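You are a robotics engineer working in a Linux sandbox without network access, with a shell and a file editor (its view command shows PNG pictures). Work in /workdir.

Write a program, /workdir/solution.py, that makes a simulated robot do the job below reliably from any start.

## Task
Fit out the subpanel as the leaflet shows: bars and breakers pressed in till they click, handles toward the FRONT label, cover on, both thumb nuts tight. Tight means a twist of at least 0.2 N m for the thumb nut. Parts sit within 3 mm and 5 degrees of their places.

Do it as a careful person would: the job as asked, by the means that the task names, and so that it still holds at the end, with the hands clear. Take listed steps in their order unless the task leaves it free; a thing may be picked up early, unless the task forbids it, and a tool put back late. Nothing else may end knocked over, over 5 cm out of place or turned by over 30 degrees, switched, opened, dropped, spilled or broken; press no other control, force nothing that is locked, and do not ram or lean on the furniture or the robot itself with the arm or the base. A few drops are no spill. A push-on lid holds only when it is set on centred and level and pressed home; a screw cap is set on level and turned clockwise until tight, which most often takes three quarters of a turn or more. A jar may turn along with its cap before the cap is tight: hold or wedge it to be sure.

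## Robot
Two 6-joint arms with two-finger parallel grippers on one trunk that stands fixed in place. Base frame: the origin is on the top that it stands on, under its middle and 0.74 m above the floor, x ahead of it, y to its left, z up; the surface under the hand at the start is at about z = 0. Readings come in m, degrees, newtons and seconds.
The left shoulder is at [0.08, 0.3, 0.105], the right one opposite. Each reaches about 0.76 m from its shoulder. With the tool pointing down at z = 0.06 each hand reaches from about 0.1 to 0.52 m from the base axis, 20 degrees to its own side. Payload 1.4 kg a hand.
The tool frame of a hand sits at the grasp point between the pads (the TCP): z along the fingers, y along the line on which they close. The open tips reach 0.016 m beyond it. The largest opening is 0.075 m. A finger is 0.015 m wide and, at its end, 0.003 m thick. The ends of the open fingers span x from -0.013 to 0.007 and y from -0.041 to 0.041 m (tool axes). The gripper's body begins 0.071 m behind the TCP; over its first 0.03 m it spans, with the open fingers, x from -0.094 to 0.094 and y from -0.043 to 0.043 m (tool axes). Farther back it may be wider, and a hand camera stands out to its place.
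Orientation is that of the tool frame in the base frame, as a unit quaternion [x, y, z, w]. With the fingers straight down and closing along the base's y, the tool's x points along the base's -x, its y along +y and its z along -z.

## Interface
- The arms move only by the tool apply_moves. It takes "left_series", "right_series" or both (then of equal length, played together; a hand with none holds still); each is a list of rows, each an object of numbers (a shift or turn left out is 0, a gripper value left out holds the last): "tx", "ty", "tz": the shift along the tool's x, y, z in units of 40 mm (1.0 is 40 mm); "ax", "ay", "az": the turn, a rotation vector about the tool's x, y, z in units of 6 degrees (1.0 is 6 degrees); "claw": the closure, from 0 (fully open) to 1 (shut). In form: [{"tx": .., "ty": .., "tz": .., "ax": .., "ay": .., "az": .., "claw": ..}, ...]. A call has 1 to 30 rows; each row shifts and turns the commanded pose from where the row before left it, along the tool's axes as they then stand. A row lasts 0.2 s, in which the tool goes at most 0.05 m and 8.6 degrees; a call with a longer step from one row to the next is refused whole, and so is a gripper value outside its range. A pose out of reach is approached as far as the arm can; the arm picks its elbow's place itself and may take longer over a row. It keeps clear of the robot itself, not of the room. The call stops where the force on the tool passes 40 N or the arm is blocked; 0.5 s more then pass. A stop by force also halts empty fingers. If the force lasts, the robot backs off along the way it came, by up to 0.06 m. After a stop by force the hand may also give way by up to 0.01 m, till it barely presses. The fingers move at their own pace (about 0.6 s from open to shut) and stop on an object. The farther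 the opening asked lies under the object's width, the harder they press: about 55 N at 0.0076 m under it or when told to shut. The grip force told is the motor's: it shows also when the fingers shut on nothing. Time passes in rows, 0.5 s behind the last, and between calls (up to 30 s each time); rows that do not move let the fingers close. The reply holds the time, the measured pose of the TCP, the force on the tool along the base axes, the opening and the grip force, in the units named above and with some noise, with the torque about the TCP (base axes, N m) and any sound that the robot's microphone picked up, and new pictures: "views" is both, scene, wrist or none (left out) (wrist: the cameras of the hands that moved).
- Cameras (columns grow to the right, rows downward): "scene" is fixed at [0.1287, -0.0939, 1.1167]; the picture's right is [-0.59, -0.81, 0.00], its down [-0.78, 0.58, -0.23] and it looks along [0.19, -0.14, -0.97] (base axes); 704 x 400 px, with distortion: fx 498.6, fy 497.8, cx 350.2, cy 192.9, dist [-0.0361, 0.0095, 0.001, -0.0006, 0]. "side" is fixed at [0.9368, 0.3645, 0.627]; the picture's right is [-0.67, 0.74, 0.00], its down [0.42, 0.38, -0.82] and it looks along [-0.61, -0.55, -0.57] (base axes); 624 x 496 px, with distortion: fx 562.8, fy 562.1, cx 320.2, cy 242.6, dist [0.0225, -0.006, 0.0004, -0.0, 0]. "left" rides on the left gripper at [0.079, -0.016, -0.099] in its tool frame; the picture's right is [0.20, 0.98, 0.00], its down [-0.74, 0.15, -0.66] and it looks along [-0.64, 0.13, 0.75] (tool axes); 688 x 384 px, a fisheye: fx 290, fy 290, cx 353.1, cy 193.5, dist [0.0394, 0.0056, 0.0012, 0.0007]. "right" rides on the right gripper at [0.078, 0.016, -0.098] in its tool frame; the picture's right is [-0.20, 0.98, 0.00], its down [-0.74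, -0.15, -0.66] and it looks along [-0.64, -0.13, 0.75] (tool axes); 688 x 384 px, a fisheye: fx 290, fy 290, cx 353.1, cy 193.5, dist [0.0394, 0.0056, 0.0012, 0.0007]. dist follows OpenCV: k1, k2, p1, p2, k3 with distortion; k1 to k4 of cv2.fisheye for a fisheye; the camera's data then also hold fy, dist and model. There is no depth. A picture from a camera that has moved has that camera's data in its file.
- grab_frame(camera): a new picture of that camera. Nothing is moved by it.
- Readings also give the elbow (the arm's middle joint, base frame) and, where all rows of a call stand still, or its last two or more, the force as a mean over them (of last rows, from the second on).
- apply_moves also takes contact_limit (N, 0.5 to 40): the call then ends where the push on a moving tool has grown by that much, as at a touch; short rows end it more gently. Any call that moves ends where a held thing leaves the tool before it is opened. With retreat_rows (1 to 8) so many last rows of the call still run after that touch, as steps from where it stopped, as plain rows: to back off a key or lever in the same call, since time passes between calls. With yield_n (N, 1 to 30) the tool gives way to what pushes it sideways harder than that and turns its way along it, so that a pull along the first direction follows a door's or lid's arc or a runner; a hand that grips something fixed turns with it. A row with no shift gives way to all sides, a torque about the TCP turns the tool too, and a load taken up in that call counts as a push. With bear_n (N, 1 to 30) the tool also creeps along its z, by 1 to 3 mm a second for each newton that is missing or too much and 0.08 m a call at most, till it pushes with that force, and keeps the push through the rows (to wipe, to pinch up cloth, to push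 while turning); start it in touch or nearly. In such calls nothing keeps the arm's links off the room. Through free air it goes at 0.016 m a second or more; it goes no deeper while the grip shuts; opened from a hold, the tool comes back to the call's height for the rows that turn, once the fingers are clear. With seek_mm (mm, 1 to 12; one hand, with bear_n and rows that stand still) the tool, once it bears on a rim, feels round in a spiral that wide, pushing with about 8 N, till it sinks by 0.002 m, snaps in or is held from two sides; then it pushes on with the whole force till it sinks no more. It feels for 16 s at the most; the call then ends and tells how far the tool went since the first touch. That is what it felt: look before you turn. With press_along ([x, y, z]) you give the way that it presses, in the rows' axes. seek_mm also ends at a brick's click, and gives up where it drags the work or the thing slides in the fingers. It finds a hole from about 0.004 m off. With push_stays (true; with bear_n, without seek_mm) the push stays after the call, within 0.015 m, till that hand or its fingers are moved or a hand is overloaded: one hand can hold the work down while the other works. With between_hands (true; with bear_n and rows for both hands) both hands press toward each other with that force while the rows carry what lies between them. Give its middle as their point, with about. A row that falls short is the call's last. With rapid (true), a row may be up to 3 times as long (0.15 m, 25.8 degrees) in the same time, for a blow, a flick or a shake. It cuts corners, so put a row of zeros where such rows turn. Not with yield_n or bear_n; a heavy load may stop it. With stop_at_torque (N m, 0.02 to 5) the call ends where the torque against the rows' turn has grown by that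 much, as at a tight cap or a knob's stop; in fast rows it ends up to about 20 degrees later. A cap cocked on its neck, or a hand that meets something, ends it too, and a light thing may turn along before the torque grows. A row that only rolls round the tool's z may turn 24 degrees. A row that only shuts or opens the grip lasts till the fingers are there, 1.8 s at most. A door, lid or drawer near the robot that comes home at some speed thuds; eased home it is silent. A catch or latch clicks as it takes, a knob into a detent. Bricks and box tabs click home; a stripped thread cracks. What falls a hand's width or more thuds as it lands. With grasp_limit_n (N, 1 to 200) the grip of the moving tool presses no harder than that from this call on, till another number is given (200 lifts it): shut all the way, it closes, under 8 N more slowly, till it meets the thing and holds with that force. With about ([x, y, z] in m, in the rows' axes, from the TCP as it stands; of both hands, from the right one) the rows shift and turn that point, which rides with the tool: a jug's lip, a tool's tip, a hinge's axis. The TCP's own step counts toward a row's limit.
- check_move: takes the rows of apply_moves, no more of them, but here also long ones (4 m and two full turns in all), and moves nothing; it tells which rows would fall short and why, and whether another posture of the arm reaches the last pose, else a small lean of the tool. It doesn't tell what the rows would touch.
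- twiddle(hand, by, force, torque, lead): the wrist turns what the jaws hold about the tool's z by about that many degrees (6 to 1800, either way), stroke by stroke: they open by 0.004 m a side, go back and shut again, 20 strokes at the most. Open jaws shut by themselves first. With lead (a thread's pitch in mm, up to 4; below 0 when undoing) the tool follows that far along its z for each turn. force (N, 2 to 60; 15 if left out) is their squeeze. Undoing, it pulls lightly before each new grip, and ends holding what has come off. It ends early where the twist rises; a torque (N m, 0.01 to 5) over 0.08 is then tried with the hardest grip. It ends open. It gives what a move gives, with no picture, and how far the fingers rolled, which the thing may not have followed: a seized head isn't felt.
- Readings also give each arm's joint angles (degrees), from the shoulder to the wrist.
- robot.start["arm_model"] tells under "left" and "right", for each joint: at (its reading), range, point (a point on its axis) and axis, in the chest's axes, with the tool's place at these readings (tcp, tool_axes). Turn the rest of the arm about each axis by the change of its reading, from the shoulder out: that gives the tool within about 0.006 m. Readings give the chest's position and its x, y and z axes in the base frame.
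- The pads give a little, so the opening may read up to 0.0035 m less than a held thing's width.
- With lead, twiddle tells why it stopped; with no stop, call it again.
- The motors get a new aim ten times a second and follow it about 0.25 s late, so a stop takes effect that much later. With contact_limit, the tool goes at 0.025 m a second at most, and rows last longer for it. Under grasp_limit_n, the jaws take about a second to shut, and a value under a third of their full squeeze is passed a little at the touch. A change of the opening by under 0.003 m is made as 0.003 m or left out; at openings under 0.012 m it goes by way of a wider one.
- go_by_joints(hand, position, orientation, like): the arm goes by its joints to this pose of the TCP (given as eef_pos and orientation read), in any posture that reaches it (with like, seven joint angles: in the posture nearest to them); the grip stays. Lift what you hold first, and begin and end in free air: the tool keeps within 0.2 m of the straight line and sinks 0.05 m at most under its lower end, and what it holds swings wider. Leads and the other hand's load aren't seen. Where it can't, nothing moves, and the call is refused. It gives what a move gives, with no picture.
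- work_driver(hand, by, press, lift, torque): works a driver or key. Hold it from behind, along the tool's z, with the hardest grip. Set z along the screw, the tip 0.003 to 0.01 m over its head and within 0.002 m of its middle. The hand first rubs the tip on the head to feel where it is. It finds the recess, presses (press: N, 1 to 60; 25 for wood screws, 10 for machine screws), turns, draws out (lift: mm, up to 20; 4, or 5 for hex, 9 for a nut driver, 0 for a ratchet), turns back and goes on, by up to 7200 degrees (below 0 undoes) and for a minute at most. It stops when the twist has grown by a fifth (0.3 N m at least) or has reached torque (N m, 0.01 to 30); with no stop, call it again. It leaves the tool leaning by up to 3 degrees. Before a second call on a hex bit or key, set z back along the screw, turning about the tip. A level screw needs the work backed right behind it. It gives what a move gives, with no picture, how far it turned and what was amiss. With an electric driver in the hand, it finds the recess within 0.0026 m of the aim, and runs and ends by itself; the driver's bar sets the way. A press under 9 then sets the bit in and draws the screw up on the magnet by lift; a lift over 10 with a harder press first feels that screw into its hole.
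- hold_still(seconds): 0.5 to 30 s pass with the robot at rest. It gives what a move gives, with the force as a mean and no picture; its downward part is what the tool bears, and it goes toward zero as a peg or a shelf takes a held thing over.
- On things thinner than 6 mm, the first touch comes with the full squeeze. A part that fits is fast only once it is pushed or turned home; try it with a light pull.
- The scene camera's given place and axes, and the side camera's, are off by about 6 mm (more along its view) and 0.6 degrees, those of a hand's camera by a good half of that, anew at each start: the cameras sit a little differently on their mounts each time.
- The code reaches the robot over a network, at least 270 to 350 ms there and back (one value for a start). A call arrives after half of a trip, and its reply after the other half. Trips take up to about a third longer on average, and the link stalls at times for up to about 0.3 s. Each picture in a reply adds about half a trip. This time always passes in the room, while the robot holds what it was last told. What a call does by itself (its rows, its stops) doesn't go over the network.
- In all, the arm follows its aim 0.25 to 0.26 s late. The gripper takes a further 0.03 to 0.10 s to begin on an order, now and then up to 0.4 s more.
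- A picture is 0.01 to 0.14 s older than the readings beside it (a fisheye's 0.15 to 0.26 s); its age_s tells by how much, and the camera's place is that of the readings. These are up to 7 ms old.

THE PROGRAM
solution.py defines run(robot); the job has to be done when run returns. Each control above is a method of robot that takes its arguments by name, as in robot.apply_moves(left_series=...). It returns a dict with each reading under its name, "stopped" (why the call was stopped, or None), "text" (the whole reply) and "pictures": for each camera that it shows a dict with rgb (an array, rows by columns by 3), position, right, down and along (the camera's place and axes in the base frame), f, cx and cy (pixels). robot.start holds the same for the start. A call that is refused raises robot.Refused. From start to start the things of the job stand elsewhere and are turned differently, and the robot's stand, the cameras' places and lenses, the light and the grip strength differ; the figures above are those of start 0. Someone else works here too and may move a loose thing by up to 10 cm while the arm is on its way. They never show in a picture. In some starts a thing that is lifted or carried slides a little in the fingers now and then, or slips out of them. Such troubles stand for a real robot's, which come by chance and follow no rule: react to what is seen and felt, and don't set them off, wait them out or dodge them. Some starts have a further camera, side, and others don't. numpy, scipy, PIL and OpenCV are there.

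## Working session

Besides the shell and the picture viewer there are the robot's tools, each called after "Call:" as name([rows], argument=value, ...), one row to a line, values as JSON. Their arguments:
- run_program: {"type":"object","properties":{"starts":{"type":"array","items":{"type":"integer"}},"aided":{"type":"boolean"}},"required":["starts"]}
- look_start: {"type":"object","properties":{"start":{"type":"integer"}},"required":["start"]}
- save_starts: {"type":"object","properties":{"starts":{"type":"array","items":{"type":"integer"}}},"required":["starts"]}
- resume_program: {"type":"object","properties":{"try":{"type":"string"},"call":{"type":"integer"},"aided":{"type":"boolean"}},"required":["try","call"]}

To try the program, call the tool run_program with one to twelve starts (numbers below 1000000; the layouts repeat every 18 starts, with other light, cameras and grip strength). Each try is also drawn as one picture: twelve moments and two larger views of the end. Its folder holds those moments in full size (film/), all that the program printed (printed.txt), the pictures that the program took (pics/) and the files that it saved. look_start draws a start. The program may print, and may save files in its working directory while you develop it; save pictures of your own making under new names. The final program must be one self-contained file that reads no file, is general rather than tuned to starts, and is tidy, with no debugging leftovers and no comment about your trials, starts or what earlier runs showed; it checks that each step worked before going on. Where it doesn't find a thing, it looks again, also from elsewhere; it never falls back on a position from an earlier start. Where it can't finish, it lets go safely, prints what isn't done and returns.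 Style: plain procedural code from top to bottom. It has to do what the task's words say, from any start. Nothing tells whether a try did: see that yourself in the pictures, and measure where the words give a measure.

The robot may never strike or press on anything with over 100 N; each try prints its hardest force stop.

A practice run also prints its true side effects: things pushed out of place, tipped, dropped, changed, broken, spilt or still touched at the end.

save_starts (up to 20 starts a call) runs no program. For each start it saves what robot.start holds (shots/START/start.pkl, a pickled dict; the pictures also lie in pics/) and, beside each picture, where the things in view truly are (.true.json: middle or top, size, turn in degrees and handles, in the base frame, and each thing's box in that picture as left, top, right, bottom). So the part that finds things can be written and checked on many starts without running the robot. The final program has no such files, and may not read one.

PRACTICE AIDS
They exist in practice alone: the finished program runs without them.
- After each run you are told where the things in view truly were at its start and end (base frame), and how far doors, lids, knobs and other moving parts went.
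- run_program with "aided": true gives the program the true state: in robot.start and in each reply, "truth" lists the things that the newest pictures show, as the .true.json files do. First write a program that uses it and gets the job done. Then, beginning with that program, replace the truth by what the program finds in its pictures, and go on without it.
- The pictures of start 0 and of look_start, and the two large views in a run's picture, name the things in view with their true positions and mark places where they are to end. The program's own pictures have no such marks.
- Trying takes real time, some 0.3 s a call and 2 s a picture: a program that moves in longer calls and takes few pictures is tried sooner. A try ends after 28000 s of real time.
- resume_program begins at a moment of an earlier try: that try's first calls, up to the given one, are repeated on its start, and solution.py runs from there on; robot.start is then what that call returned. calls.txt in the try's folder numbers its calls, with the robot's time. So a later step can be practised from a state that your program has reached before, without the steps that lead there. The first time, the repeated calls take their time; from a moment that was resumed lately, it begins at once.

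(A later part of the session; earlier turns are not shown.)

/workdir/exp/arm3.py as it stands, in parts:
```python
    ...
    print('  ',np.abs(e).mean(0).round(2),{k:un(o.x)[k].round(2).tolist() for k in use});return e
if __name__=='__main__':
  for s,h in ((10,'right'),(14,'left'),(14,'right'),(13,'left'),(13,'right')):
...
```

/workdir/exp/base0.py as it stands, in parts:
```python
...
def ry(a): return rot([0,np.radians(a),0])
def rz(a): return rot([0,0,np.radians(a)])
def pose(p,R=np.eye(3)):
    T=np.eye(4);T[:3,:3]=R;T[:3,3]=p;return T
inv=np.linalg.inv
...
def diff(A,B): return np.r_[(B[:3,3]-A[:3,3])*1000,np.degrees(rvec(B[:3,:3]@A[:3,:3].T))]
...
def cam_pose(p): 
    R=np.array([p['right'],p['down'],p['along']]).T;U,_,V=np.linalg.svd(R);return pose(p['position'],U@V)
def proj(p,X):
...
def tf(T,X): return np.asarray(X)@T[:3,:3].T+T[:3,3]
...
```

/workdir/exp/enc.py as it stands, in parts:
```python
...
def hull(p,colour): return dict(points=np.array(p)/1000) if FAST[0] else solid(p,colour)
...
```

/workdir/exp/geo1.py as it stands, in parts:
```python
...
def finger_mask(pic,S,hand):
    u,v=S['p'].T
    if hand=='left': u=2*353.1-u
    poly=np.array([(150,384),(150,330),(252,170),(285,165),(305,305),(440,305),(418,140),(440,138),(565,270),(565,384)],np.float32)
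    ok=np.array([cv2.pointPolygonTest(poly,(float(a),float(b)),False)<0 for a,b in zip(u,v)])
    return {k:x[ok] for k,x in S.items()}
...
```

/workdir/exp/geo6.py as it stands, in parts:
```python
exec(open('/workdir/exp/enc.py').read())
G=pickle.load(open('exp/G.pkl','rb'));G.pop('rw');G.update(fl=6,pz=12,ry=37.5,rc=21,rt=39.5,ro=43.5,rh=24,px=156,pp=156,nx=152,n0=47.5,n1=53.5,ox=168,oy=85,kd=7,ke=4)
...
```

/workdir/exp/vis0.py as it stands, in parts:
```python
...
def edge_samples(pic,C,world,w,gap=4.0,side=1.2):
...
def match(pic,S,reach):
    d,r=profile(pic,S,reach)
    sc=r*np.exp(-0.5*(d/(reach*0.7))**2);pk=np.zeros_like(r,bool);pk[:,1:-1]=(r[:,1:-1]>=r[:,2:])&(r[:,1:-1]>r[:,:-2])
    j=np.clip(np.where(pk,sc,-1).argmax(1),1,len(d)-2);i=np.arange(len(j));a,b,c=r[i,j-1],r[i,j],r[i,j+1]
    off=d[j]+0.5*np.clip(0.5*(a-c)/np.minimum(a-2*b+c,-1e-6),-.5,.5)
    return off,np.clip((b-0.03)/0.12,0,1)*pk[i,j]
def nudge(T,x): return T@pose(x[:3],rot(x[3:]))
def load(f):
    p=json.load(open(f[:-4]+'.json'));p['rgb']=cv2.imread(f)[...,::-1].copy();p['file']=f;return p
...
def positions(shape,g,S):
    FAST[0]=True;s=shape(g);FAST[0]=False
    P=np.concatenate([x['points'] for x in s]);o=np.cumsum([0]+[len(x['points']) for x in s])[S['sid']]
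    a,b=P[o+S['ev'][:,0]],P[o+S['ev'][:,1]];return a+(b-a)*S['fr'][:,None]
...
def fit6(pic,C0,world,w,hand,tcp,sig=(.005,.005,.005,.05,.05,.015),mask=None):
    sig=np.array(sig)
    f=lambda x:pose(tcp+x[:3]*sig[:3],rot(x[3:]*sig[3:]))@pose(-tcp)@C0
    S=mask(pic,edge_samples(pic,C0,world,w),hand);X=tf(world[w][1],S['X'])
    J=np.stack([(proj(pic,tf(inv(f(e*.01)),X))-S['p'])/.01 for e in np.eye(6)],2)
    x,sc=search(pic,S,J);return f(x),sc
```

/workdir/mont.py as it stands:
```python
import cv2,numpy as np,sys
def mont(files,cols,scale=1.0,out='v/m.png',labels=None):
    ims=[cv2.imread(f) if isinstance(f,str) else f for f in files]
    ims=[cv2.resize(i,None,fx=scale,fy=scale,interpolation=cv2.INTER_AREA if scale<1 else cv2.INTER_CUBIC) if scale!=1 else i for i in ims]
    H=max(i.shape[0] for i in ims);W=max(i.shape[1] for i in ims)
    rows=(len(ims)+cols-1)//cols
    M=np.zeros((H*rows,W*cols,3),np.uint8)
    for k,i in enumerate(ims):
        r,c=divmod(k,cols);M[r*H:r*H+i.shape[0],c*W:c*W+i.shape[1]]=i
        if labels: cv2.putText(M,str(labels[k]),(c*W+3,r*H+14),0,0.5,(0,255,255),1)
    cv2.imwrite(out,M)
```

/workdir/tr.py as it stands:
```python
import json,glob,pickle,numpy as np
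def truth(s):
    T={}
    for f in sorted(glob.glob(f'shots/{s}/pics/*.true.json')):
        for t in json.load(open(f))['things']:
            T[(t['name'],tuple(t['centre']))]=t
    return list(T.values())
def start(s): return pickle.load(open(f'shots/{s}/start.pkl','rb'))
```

View /workdir/start0/pics/000_side.png

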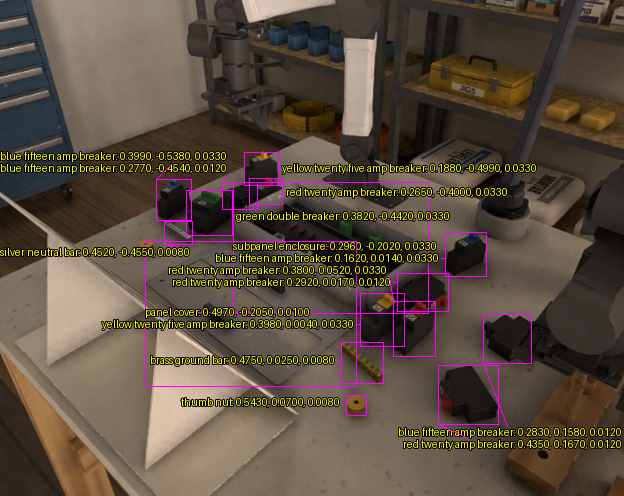

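View /workdir/start0/pics/000_scene.png

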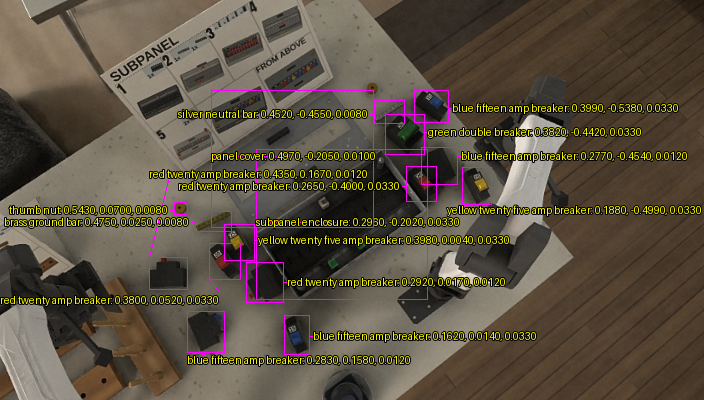

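```bash
cd /workdir && ls runs/005_start0/pics | grep png | tr '\n' ' '; python -c "
import glob,sys
sys.path.insert(0,'.')
from mont import mont
F=sorted(glob.glob('runs/005_start0/pics/*.png'))
F=[f for f in F if 'left' in f or 'right' in f]
print(len(F))
mont(F[:36],6,0.36,'v/m1.png',[f[-14:-4] for f in F[:36]])
"
```

```text
000_left.png 000_right.png 000_scene.png 000_side.png 001_left.png 002_left.png 003_left.png 005_left.png 006_left.png 009_left.png 010_left.png 012_left.png 015_left.png 016_left.png 018_left.png 019_left.png 020_left.png 022_left.png 025_left.png 026_left.png 028_left.png 031_right.png 032_right.png 033_right.png 035_right.png 037_right.png 040_right.png 042_right.png 043_right.png 045_right.png 048_right.png 049_right.png 051_right.png 052_right.png 055_right.png 055_scene.png 056_side.png 057_right.png 057_scene.png 058_side.png 059_right.png 059_scene.png 060_side.png 35
```

View /workdir/v/m1.png

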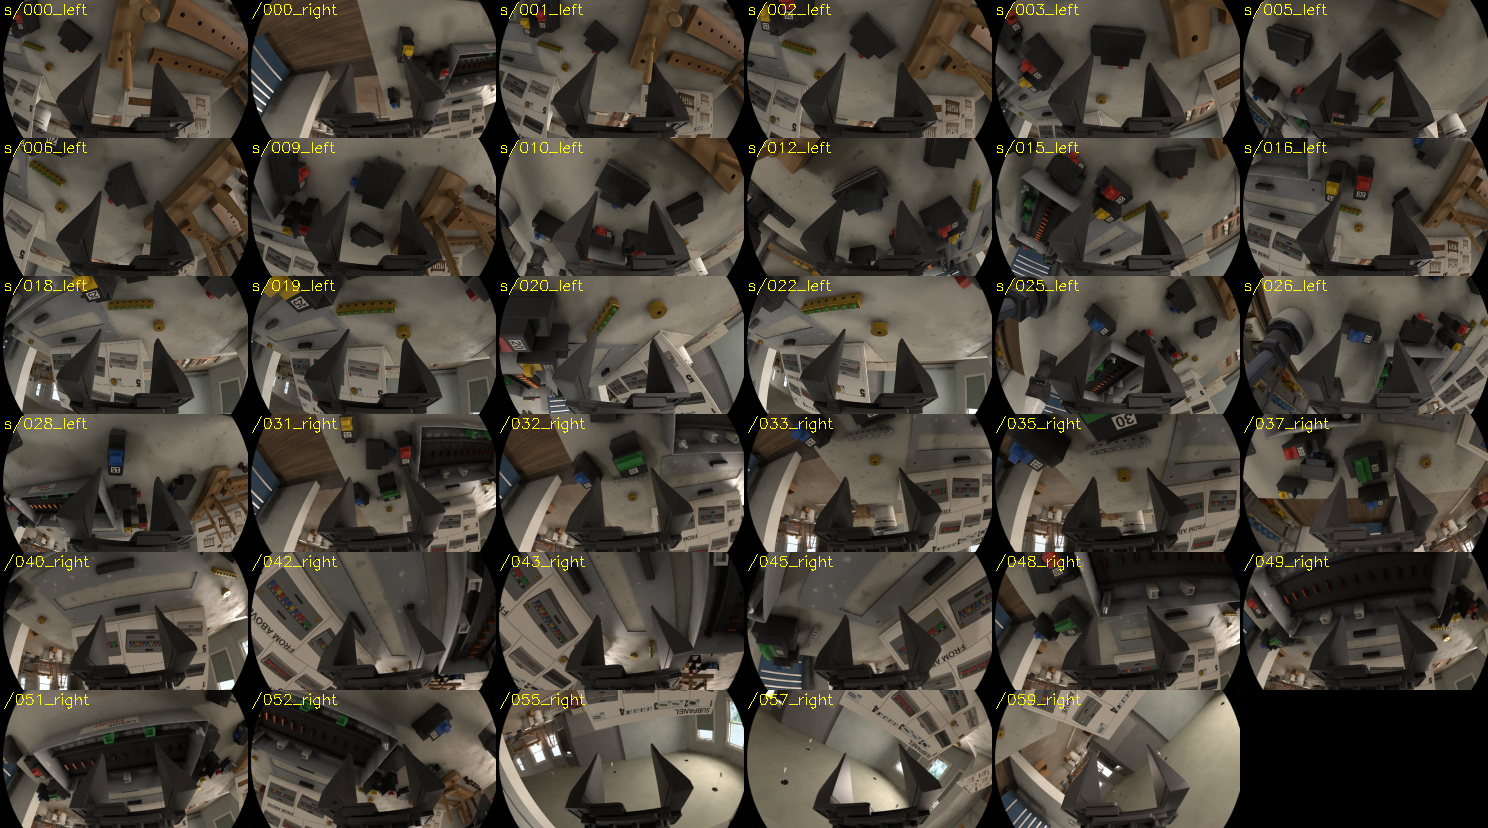

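```bash
cd /workdir && cat > crop.py <<'E'
import cv2,numpy as np
from mont import mont
def crop(f,box,z=4,gam=0.55):
    im=cv2.imread(f) if isinstance(f,str) else f
    im=(255*(im/255.)**gam).astype(np.uint8)
    return cv2.resize(im[box[1]:box[3],box[0]:box[2]],None,fx=z,fy=z,interpolation=cv2.INTER_CUBIC)
E
python -c "
from crop import *
P='runs/005_start0/pics/'
L=[('003_left',(250,55,440,205)),('012_left',(240,60,430,210)),('010_left',(260,50,450,200)),('020_left',(0,50,240,240)),('028_left',(240,30,430,180)),('037_right',(250,80,440,230))]
ims=[crop(P+f+'.png',b,2.7 if b[2]-b[0]<200 else 2.14) for f,b in L]
mont(ims,3,1,'v/m1.png',[f for f,b in L])
"
```

```text
(no output)
```

View /workdir/v/m1.png

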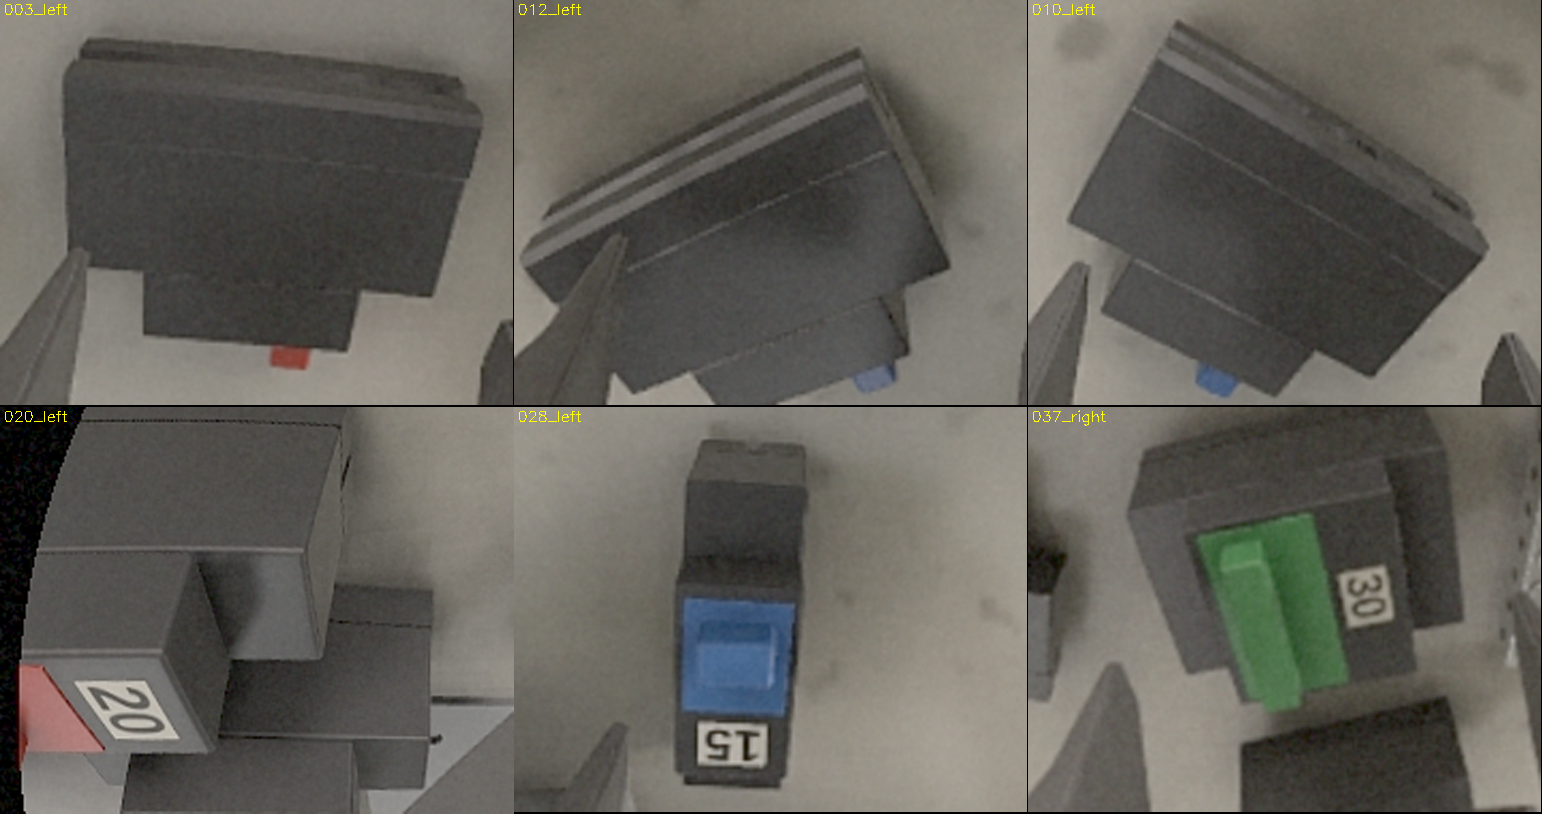

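```bash
cd /workdir && python -c "
from crop import *
P='runs/005_start0/pics/'
L=[('056_side',(100,0,500,330)),('058_side',(100,0,500,330)),('060_side',(100,0,500,330))]
ims=[crop(P+f+'.png',b,1.3,0.6) for f,b in L]+[crop(P+f+'.png',(150,20,490,300),1.53,0.6) for f in ('055_scene','057_scene','059_scene')]
mont(ims,3,1,'v/m1.png')
ims=[crop(P+f+'.png',(130,110,590,384),1.7,0.6) for f in ('055_right','057_right','059_right')]
import glob
F=sorted(glob.glob('runs/007_start10/pics/*right.png'));print(F[:9])
ims+=[crop(f,(130,110,590,384),1.7,0.6) for f in F[4:6]]
mont(ims[:2]+ims[3:],2,1,'v/m2.png')
"
```

```text
['runs/007_start10/pics/000_right.png', 'runs/007_start10/pics/019_right.png', 'runs/007_start10/pics/021_right.png', 'runs/007_start10/pics/024_right.png', 'runs/007_start10/pics/026_right.png', 'runs/007_start10/pics/028_right.png', 'runs/007_start10/pics/031_right.png', 'runs/007_start10/pics/137_right.png', 'runs/007_start10/pics/143_right.png']
```

View /workdir/v/m1.png

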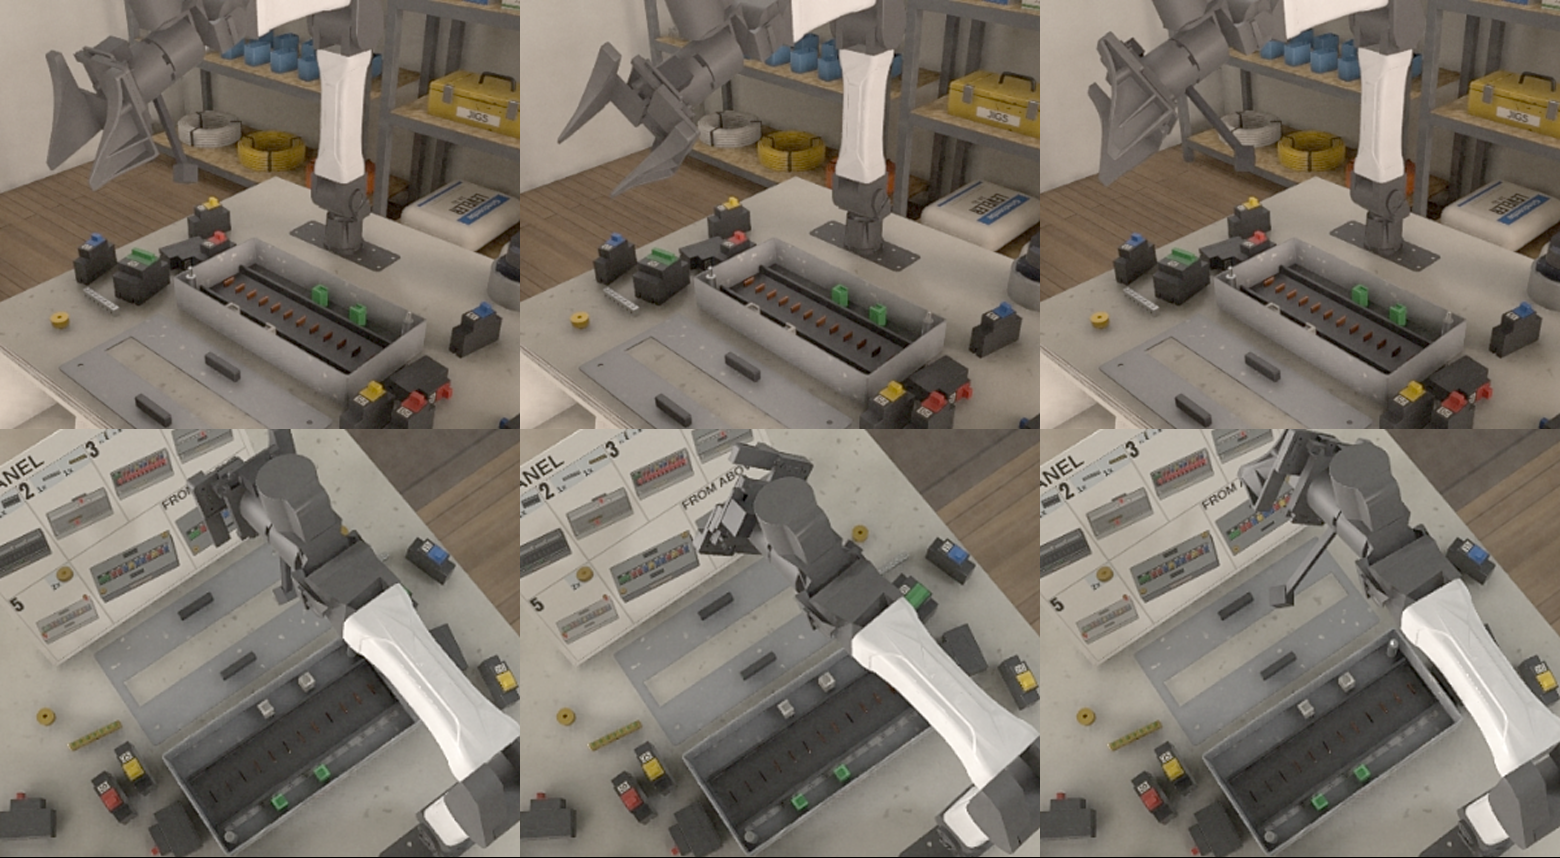

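View /workdir/v/m2.png

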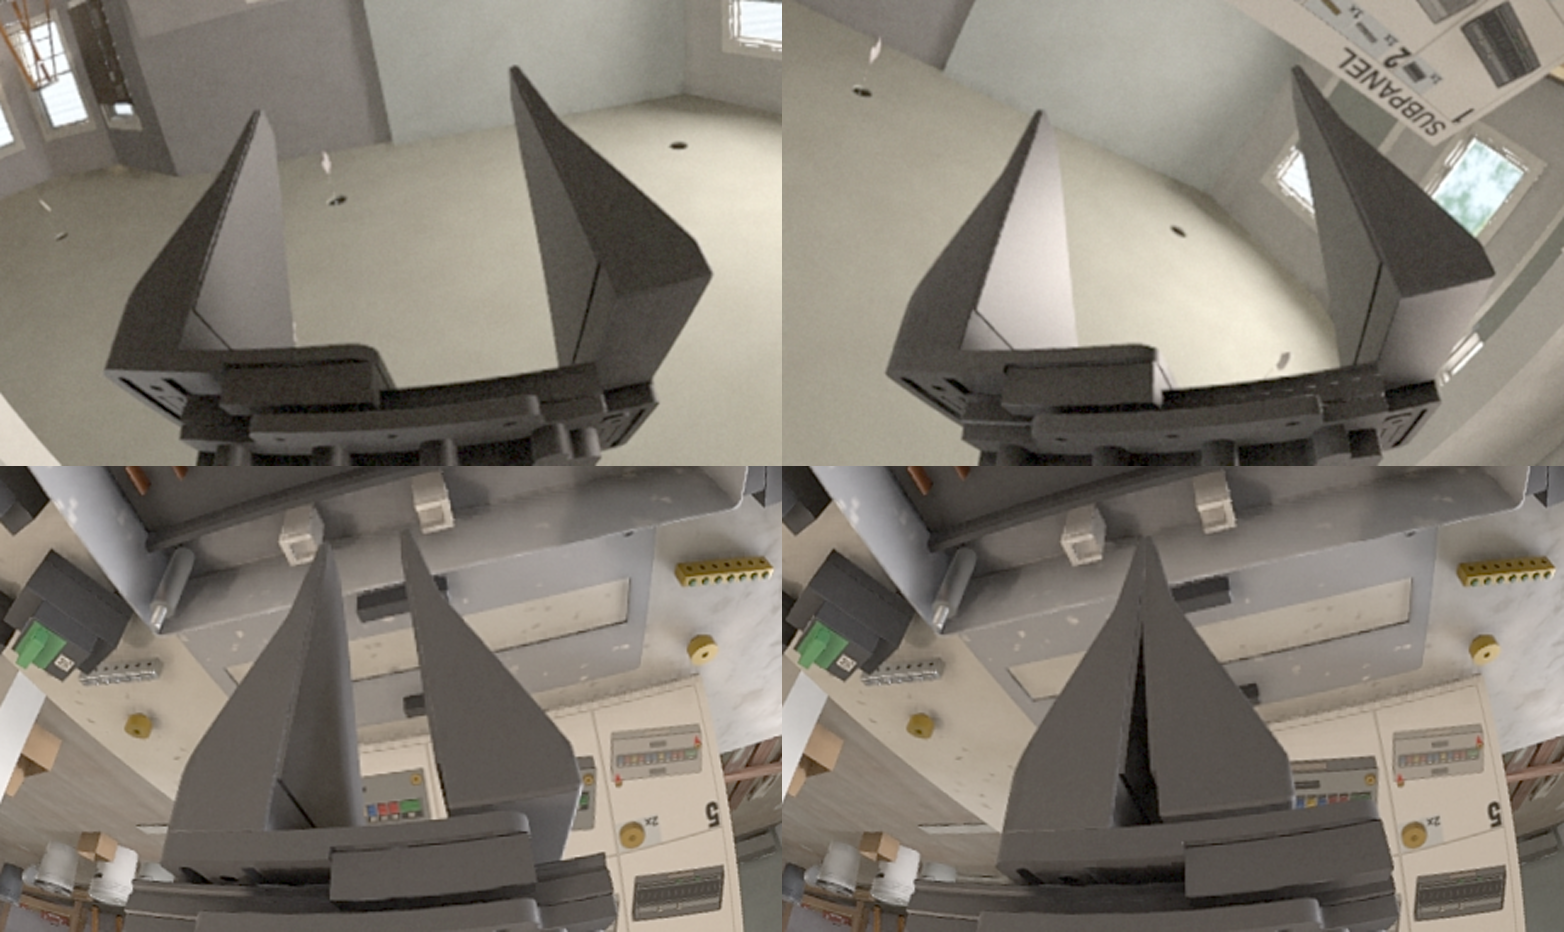

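```bash
cd /workdir && cat > exp/parts.py <<'E'
exec(open('/workdir/exp/enc.py').read())
from tr import truth
DARK=(42,42,44)
COL=dict(red=(170,35,28),blue=(30,75,150),yellow=(185,150,20),green=(45,120,50))
GB=dict(w=12,w2=24.7,l=37,hb=42,nl=20,hn=58,px=10.5,p0=-17,p1=5,hx=6.5,hx2=19.5,h0=-11,h1=-3,ht=66,lx=6.5,l0=7.5,l1=16.5,sw=2,sh=13)
def breaker(g,colour):
    g=type('g',(),g);d=g.w2-g.w if colour=='green' else 0;w=g.w+d
    s=[box((-w,w),(-g.l,g.l),(g.sh,g.hb),DARK),box((-w,w),(-g.nl,g.nl),(g.hb,g.hn),DARK)]
    cuts=[-w,-12.7-g.sw,-12.7+g.sw,12.7-g.sw,12.7+g.sw,w] if d else [-w,-g.sw,g.sw,w]
    s+=[box(cuts[k:k+2],(-g.l,g.l),(0,g.sh),DARK) for k in range(0,len(cuts),2)]
    s.append(box((-g.px-d,g.px+d),(g.p0,g.p1),(g.hn,g.hn+.3),COL[colour]))
    hx=g.hx2 if d else g.hx
    s.append(box((-hx,hx),(g.h0,g.h1),(g.hn,g.ht),COL[colour]))
    s.append(box((-g.lx,g.lx),(g.l0,g.l1),(g.hn,g.hn+.3),(190,185,175)))
    return s
def tpose(t,flip=0):
    R=rz(t['yaw'])
    if t['tilt']>45: R=R@ry(90 if flip else -90)
    return pose(t['centre'],R)@pose([0,0,-t['size'][2]/2])
def fit_view(pic,T,sol,hand,tcp,others=()):
    C0=cam_pose(pic);world=[(sol,T)]+list(others)
    C,sc=fit6(pic,C0,world,0,hand,tcp,sig=(.005,.005,.005,.04,.04,.02),mask=finger_mask)
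    for reach in (3,2):
        S=finger_mask(pic,edge_samples(pic,C,world,0,gap=3),hand);off,wt=match(pic,S,reach);q=S['p']+S['n']*off[:,None];X=tf(T,S['X'])
        f=lambda x:np.r_[((proj(pic,tf(inv(nudge(C,x)),X))-q)*S['n']).sum(1)*np.sqrt(wt),x*50]
        o=least_squares(f,np.zeros(6),loss='cauchy',f_scale=reach/4,x_scale=[.001]*3+[.005]*3);C=nudge(C,o.x)
    return C,sc,S,wt
def tile(pic,S,wt=None,size=380):
    c=(S['p'].max(0)+S['p'].min(0))/2;h=int(np.ptp(S['p'],axis=0).max()/2+8);z=size/(2*h)
    M=np.array([[z,0,size/2-c[0]*z],[0,z,size/2-c[1]*z]])
    im=cv2.warpAffine((255*(pic['rgb'][...,::-1]/255.)**.55).astype(np.uint8),M,(size,size),flags=cv2.INTER_CUBIC)
    for k,q in enumerate(S['p']@M[:,:2].T+M[:,2]): cv2.circle(im,(int(q[0]*16),int(q[1]*16)),12,(0,255,255) if wt is None or wt[k]>.2 else (255,0,255),-1,cv2.LINE_AA,4)
    return im
P5='runs/005_start0/pics/'
def tcp_of(pic): return (cam_pose(pic)@np.array([0,-.014,.125,1]))[:3]
E
cat > exp/geo7.py <<'E'
exec(open('/workdir/exp/parts.py').read())
TT=[t for t in truth(0) if 'breaker' in t['name']]
V=[];ims=[]
for f in sorted(glob.glob(P5+'*left.png')+glob.glob(P5+'*right.png')):
    pic=load(f);hand='left' if 'left' in f else 'right';C0=cam_pose(pic)
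    for t in TT:
        X=tf(inv(C0),t['centre']);u=proj(pic,X)
        if np.linalg.norm(X)>.24 or X[2]<0 or not(130<u[0]<570 and 50<u[1]<190): continue
        c=t['name'].split()[0];sol=breaker(GB,c)
        R=[(fit_view(pic,tpose(t,fl),sol,hand,tcp_of(pic)),tpose(t,fl)) for fl in ((0,1) if t['tilt'] else (0,))]
        (C,sc,S,wt),T=max(R,key=lambda r:r[0][1]);print(len(V),f[-13:],c,t['centre'],t['tilt'],round(sc,3),diff(C0,C).round(1))
        V.append((f,hand,c,C,T,sc));ims.append(tile(pic,S,wt,250))
pickle.dump(V,open('exp/vb.pkl','wb'))
mont(ims,6,1,'v/m1.png',list(range(len(ims))))
E
python exp/geo7.py
```

```text
0 000_right.png yellow [0.188, -0.499, 0.033] 0 0.294 [-6.1 -9.1 11.6 -1.8  1.9  0.2]
1 /002_left.png red [0.435, 0.167, 0.012] 90 0.259 [ 1.6 -0.3 -0.8  2.   0.8 -5.6]
2 /003_left.png red [0.38, 0.052, 0.033] 0 0.237 [ -5.2 -11.2  10.    5.1   0.    1.9]
3 /003_left.png red [0.435, 0.167, 0.012] 90 0.323 [-1.5 -0.   7.4  3.   0.5 -6. ]
4 /005_left.png blue [0.283, 0.158, 0.012] 90 0.379 [ 6.1 -1.4 -2.9 -2.8 -0.3 -5.2]
5 /005_left.png red [0.435, 0.167, 0.012] 90 0.384 [-3.4 -1.6 10.4  5.5 -2.2 -4.4]
6 /006_left.png red [0.435, 0.167, 0.012] 90 0.268 [ 1.2  4.5  6.6 -0.9  2.3 -4. ]
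7 /009_left.png blue [0.283, 0.158, 0.012] 90 0.248 [-1.2 -1.5  5.   1.9  0.7 -4.8]
8 /010_left.png blue [0.283, 0.158, 0.012] 90 0.312 [ 3.4 -0.7  4.4  3.1  0.3 -4.5]
9 /012_left.png blue [0.283, 0.158, 0.012] 90 0.282 [-6.1  2.1 11.   1.4 -5.4 -4.6]
10 /015_left.png red [0.292, 0.017, 0.012] 90 0.222 [  4.5   6.2 -10.5   3.3   1.2  -1.7]
11 /015_left.png yellow [0.398, 0.004, 0.033] 0 0.305 [ 3.4 -9.7  7.5  3.6  2.9  1.8]
12 /015_left.png red [0.38, 0.052, 0.033] 0 0.285 [-6.1 -5.9  1.5  2.6  0.1  1.5]
13 /015_left.png red [0.435, 0.167, 0.012] 90 0.263 [ 1.1 -5.5  0.3  4.6  2.4 -3.2]
14 /016_left.png yellow [0.398, 0.004, 0.033] 0 0.278 [  1.1 -21.2   8.5   5.8   1.5   3.9]
15 /016_left.png red [0.38, 0.052, 0.033] 0 0.343 [ 5.5 -8.4  3.8  1.7  2.4  1.9]
16 /025_left.png blue [0.162, 0.014, 0.033] 0 0.331 [ 8.7 -4.1  7.1  3.4  2.2  0.6]
17 /026_left.png blue [0.162, 0.014, 0.033] 0 0.314 [-8.9  1.   3.8  3.1 -2.3  2.2]
18 /028_left.png blue [0.162, 0.014, 0.033] 0 0.353 [ 2.9 -7.9  0.3  2.7  1.   1.7]
19 031_right.png red [0.265, -0.4, 0.033] 0 0.29 [ 9.6 -4.3 -2.3 -1.8  2.9  1.6]
20 032_right.png green [0.382, -0.442, 0.033] 0 0.32 [-9.4 -3.3  9.1 -1.  -0.4  0.2]
21 032_right.png blue [0.399, -0.538, 0.033] 0 0.312 [-6.  -1.  11.9 -0.5  0.4 -0.9]
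22 037_right.png green [0.382, -0.442, 0.033] 0 0.288 [ 2.1  7.4  6.1 -1.5  0.7 -0.1]
23 037_right.png red [0.265, -0.4, 0.033] 0 0.266 [-13.   19.4 -10.7  -7.8  -1.6   1.3]
24 037_right.png blue [0.277, -0.454, 0.012] 90 0.177 [-2.6 12.5  1.7 -4.  -2.7 -1.4]
25 048_right.png green [0.382, -0.442, 0.033] 0 0.315 [ 0.1  0.2  2.1 -1.5  0.7 -0.5]
26 048_right.png blue [0.277, -0.454, 0.012] 90 0.17 [ 8.2 12.5 -3.8 -2.2  0.9 -2.3]
27 052_right.png blue [0.162, 0.014, 0.033] 0 0.316 [-15.4   1.    8.5   0.4  -2.1  -0. ]
```

View /workdir/v/m1.png

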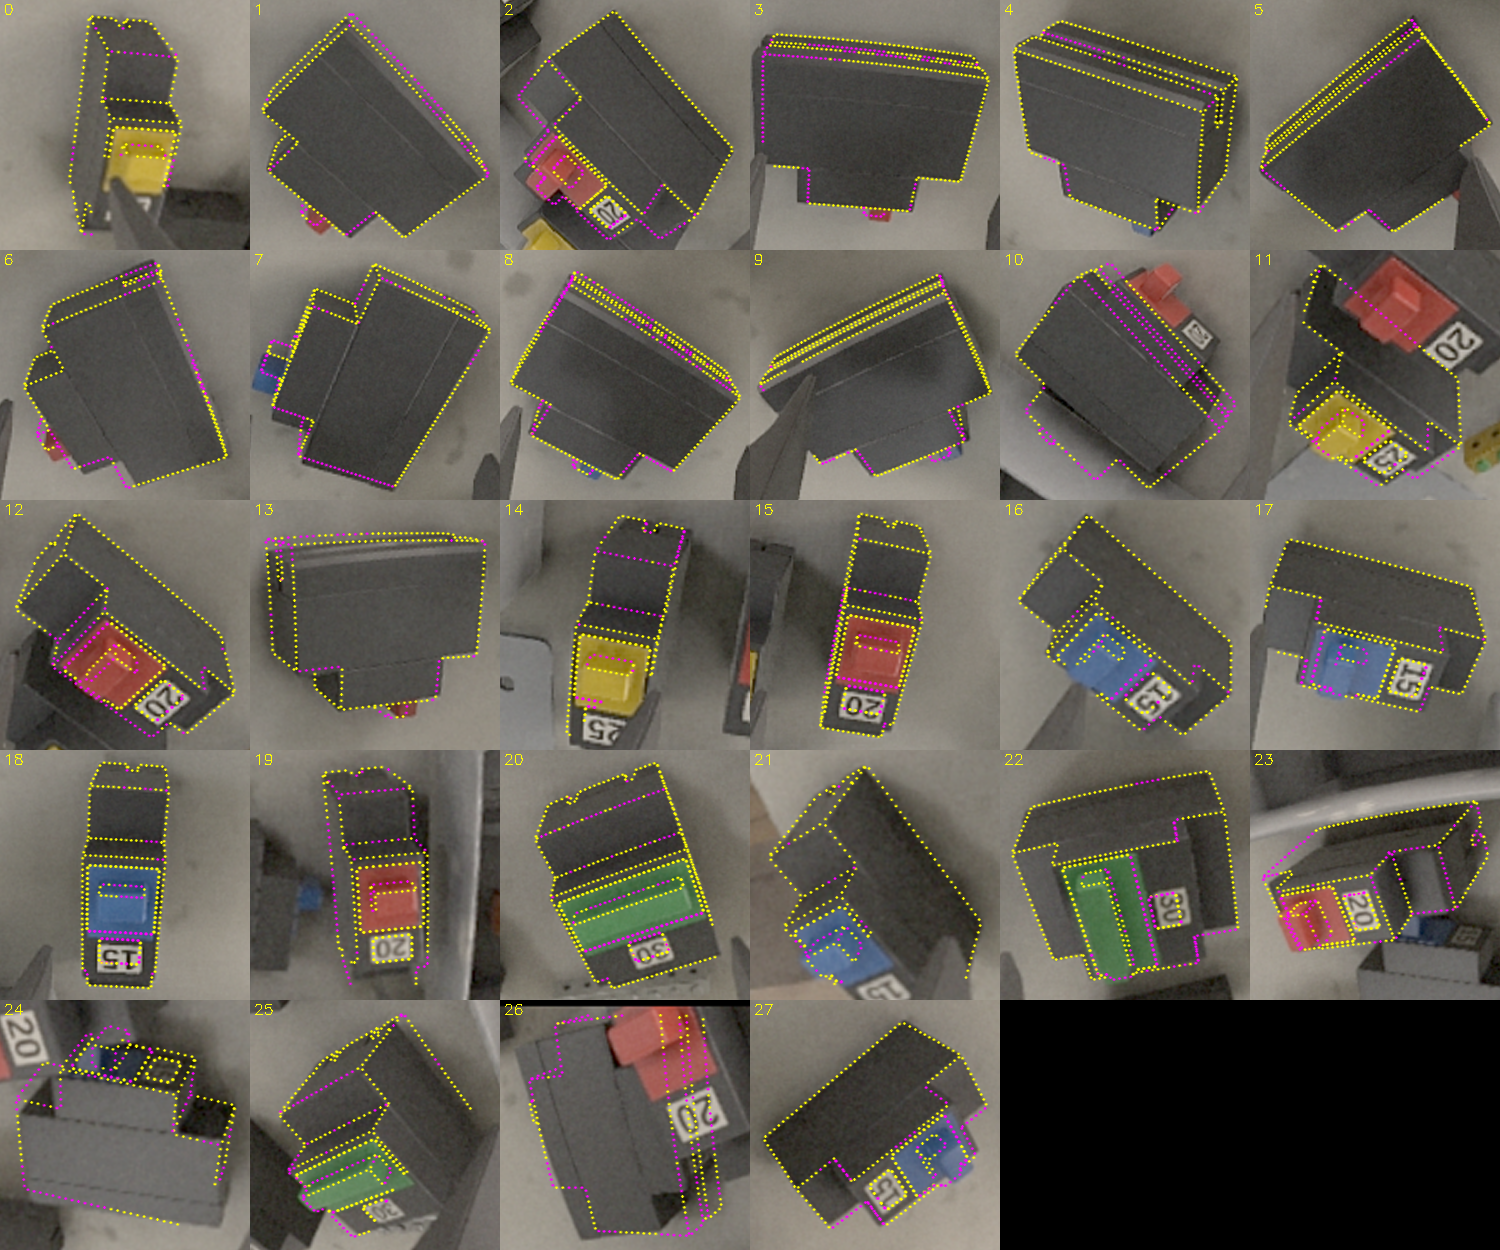

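```bash
cd /workdir && cat > exp/geo8.py <<'E'
exec(open('/workdir/exp/parts.py').read())
V=pickle.load(open('exp/vb.pkl','rb'))
def bundle2(shape,G,free,views,reaches,prior=3.0,mask=finger_mask):
    G=dict(G)
    for reach in reaches:
        D=[]
        for pic,C,T,hand,arg in views:
            sh=lambda g:shape(g,arg)
            S=mask(pic,edge_samples(pic,C,[(sh(G),T)],0,gap=2),hand);off,wt=match(pic,S,reach);q=S['p']+S['n']*off[:,None];wt=wt*np.where(S['differ'],1,.3)
            X0=positions(sh,G,S);dX=[positions(sh,{**G,k:G[k]+1},S)-X0 for k in free];D.append((S,q,wt,X0,np.array(dX)))
        x=np.zeros(len(free)+6*len(views));n=len(free)
        for it in range(5):
            Hs=np.eye(len(x))*1e-3;Hs[:n,:n]+=np.eye(n)/prior**2;b=np.zeros(len(x));b[:n]=x[:n]/prior**2;E=[]
            for i,((pic,C,T,hand,_),(S,q,wt,X0,dX)) in enumerate(zip(views,D)):
                ix=np.r_[np.arange(n),n+6*i+np.arange(6)]
                f=lambda y:((proj(pic,tf(inv(nudge(C,y[n:]*1e-3))@T,X0+np.tensordot(y[:n],dX,1)))-q)*S['n']).sum(1)
                r=f(x[ix]);J=np.array([(f(x[ix]+e*.1)-r)/.1 for e in np.eye(len(ix))]).T
                w=wt/(1+(r/(reach/3))**2);Hs[np.ix_(ix,ix)]+=J.T@(J*w[:,None]);b[ix]+=J.T@(r*w);E.append(np.median(np.abs(r[wt>.3])))
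            x-=np.linalg.solve(Hs,b)
        for j,k in enumerate(free): G[k]=round(float(G[k]+x[j]),2)
        for i,v in enumerate(views): v[1]=nudge(v[1],x[n+6*i:n+6*i+6]*1e-3)
    print(G,np.round(E,2));return G,D
if __name__=='__main__':
    views=[[load(V[i][0]),V[i][3],V[i][4],V[i][1],V[i][2]] for i in (0,1,2,3,4,5,6,7,8,9,12,13,15,16,17,18,20,21,22,25,27)]
    GB.update(nl=21,hb=41,hn=56.5,h0=-9,h1=-1,p1=7,lx=7.5,l0=8.5,l1=18)
    G,D=bundle2(breaker,GB,[k for k in GB if k not in('l',)],views,(5,4,4,3,3,2,2))
    pickle.dump(G,open('exp/GB.pkl','wb'))
    mont([tile(views[i][0],D[i][0],D[i][2],375) for i in (2,3,4,7,9,10,13,14,15,16,18,20)],4,1,'v/m1.png')
E
python exp/geo8.py
```

```text
{'w': 11.63, 'w2': 24.35, 'l': 37, 'hb': 39.42, 'nl': 21.81, 'hn': 55.68, 'px': 10.44, 'p0': -19.12, 'p1': 5.69, 'hx': 6.77, 'hx2': 20.03, 'h0': -9.83, 'h1': -6.18, 'ht': 65.34, 'lx': 7.47, 'l0': 7.89, 'l1': 18.89, 'sw': 3.04, 'sh': 1.69} [0.21 0.25 0.19 0.22 0.21 0.26 0.24 0.39 0.22 0.2  0.14 0.21 0.21 0.13 0.15 0.18 0.18 0.2  0.16 0.2  0.2 ]
```

View /workdir/v/m1.png

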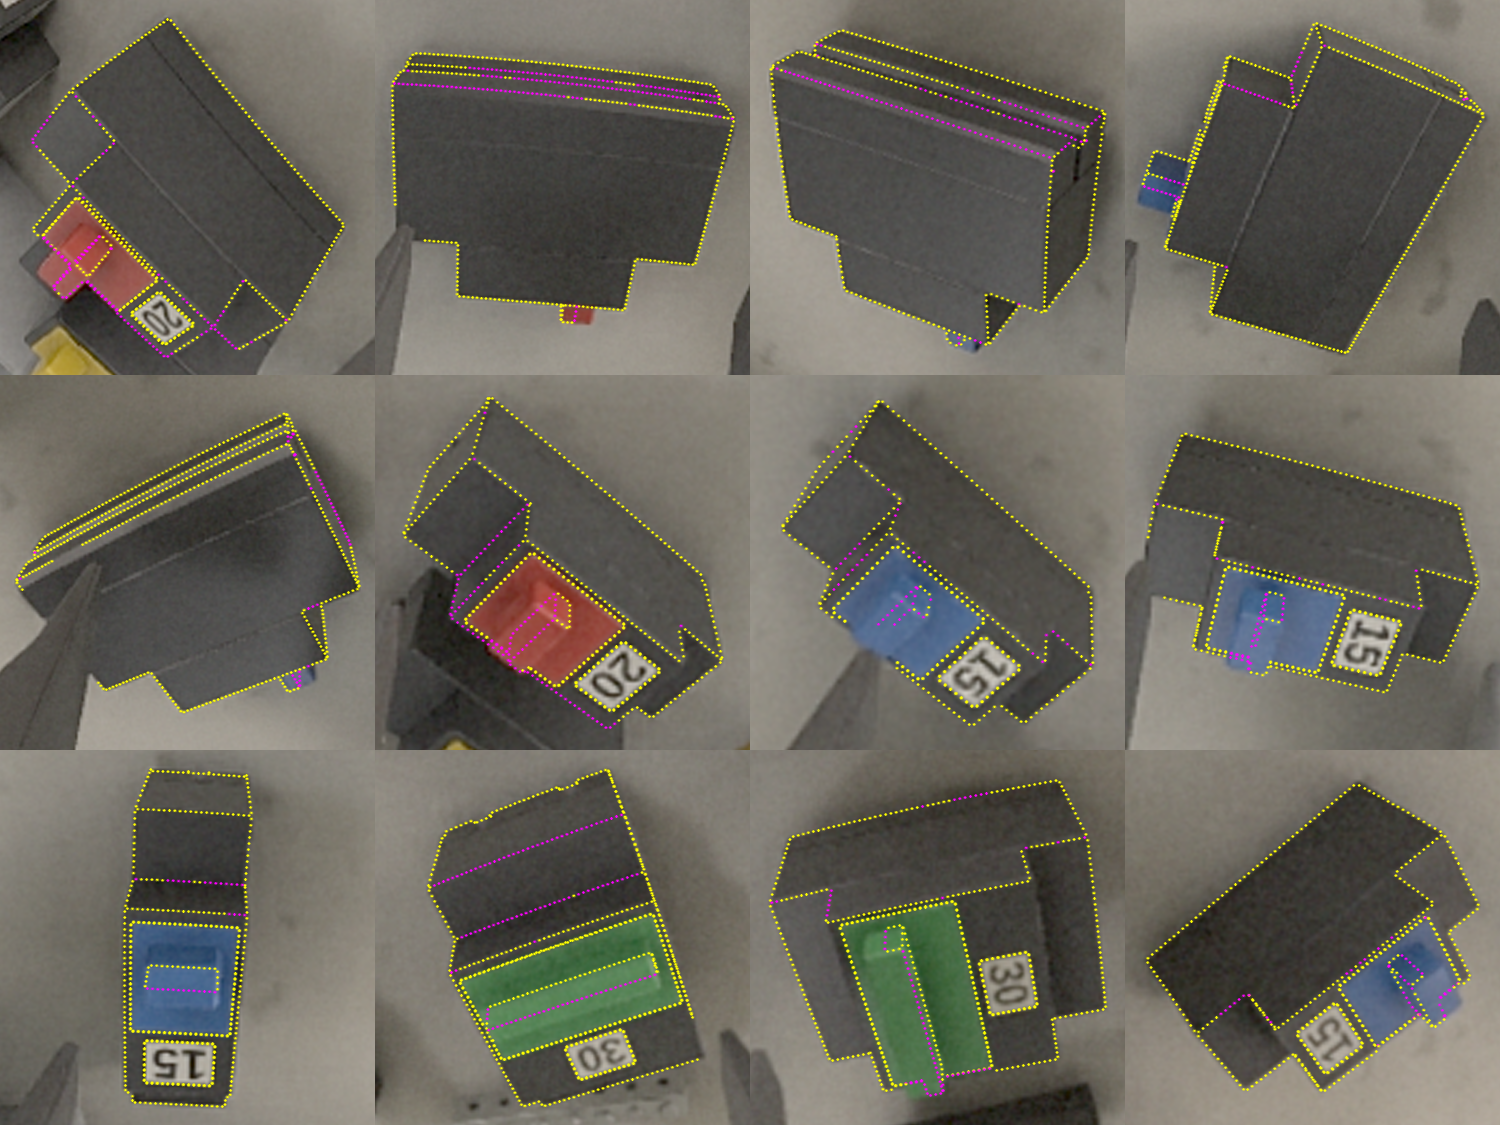

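```bash
cd /workdir && cat >> exp/parts.py <<'E'
def breaker(g,colour):
    g=type('g',(),g);d=g.w2-g.w if colour=='green' else 0;w=g.w+d
    s=[box((-w,w),(-g.l,g.l),(g.sh,g.hb),DARK),box((-w,w),(-g.nl,g.nl),(g.hb,g.hn),DARK)]
    outer=lambda a:[(a*w,g.sh),(a*w,g.oh),(a*(w-g.oc),0)];inner=lambda x,a:[(x+a*g.sw,g.sh),(x+a*g.sw,g.sc),(x+a*g.sf,0)]
    feet=[outer(-1)+inner(-12.7,-1),inner(-12.7,1)+inner(12.7,-1),inner(12.7,1)+outer(1)] if d else [outer(a)+inner(0,a) for a in (-1,1)]
    s+=[hull([(x,y,z) for x,z in f for y in (-g.l,g.l)],DARK) for f in feet]
    s.append(box((-g.px-d,g.px+d),(g.p0,g.p1),(g.hn,g.hn+.3),COL[colour]))
    hx=g.hx2 if d else g.hx
    s.append(box((-hx,hx),(g.h0,g.h1),(g.hn,g.ht),COL[colour]))
    s.append(box((-g.lx,g.lx),(g.l0,g.l1),(g.hn,g.hn+.3),(190,185,175)))
    return s
GB={'w': 11.8, 'w2': 24.5, 'l': 37, 'hb': 40, 'nl': 22, 'hn': 56, 'px': 10.44, 'p0': -19.12, 'p1': 5.69, 'hx': 6.77, 'hx2': 20.03, 'h0': -14, 'h1': -6.18, 'ht': 66, 'lx': 7.47, 'l0': 7.89, 'l1': 18.89, 'sw': 1.3, 'sh': 13,'sf':3.5,'sc':3,'oh':3,'oc':2}
E
sed -i 's/^    GB.update.*$//; s/if k not in(.l.,)/if k not in("l","sh")/; s/(5,4,4,3,3,2,2)/(3,2,2,1.5,1.5)/' exp/geo8.py && python exp/geo8.py && python -c "
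from crop import *
P='runs/005_start0/pics/'
L=[('019_left',(220,40,470,200),3),('022_left',(130,30,400,190),2.8),('020_left',(230,40,500,190),2.8),('035_right',(230,30,480,200),3)]
mont([crop(P+f+'.png',b,z) for f,b,z in L],2,1,'v/m2.png',[l[0] for l in L])"
```

```text
{'w': 11.71, 'w2': 24.47, 'l': 37, 'hb': 40.02, 'nl': 21.84, 'hn': 56.34, 'px': 10.53, 'p0': -19.27, 'p1': 5.43, 'hx': 7.07, 'hx2': 20.2, 'h0': -14.83, 'h1': -6.25, 'ht': 65.82, 'lx': 7.51, 'l0': 7.76, 'l1': 18.6, 'sw': 1.63, 'sh': 13, 'sf': 2.79, 'sc': 2.42, 'oh': 0.94, 'oc': 1.88} [0.2  0.13 0.14 0.16 0.14 0.22 0.47 0.23 0.17 0.2  0.14 0.3  0.22 0.18 0.14 0.26 0.18 0.2  0.13 0.17 0.17]
```

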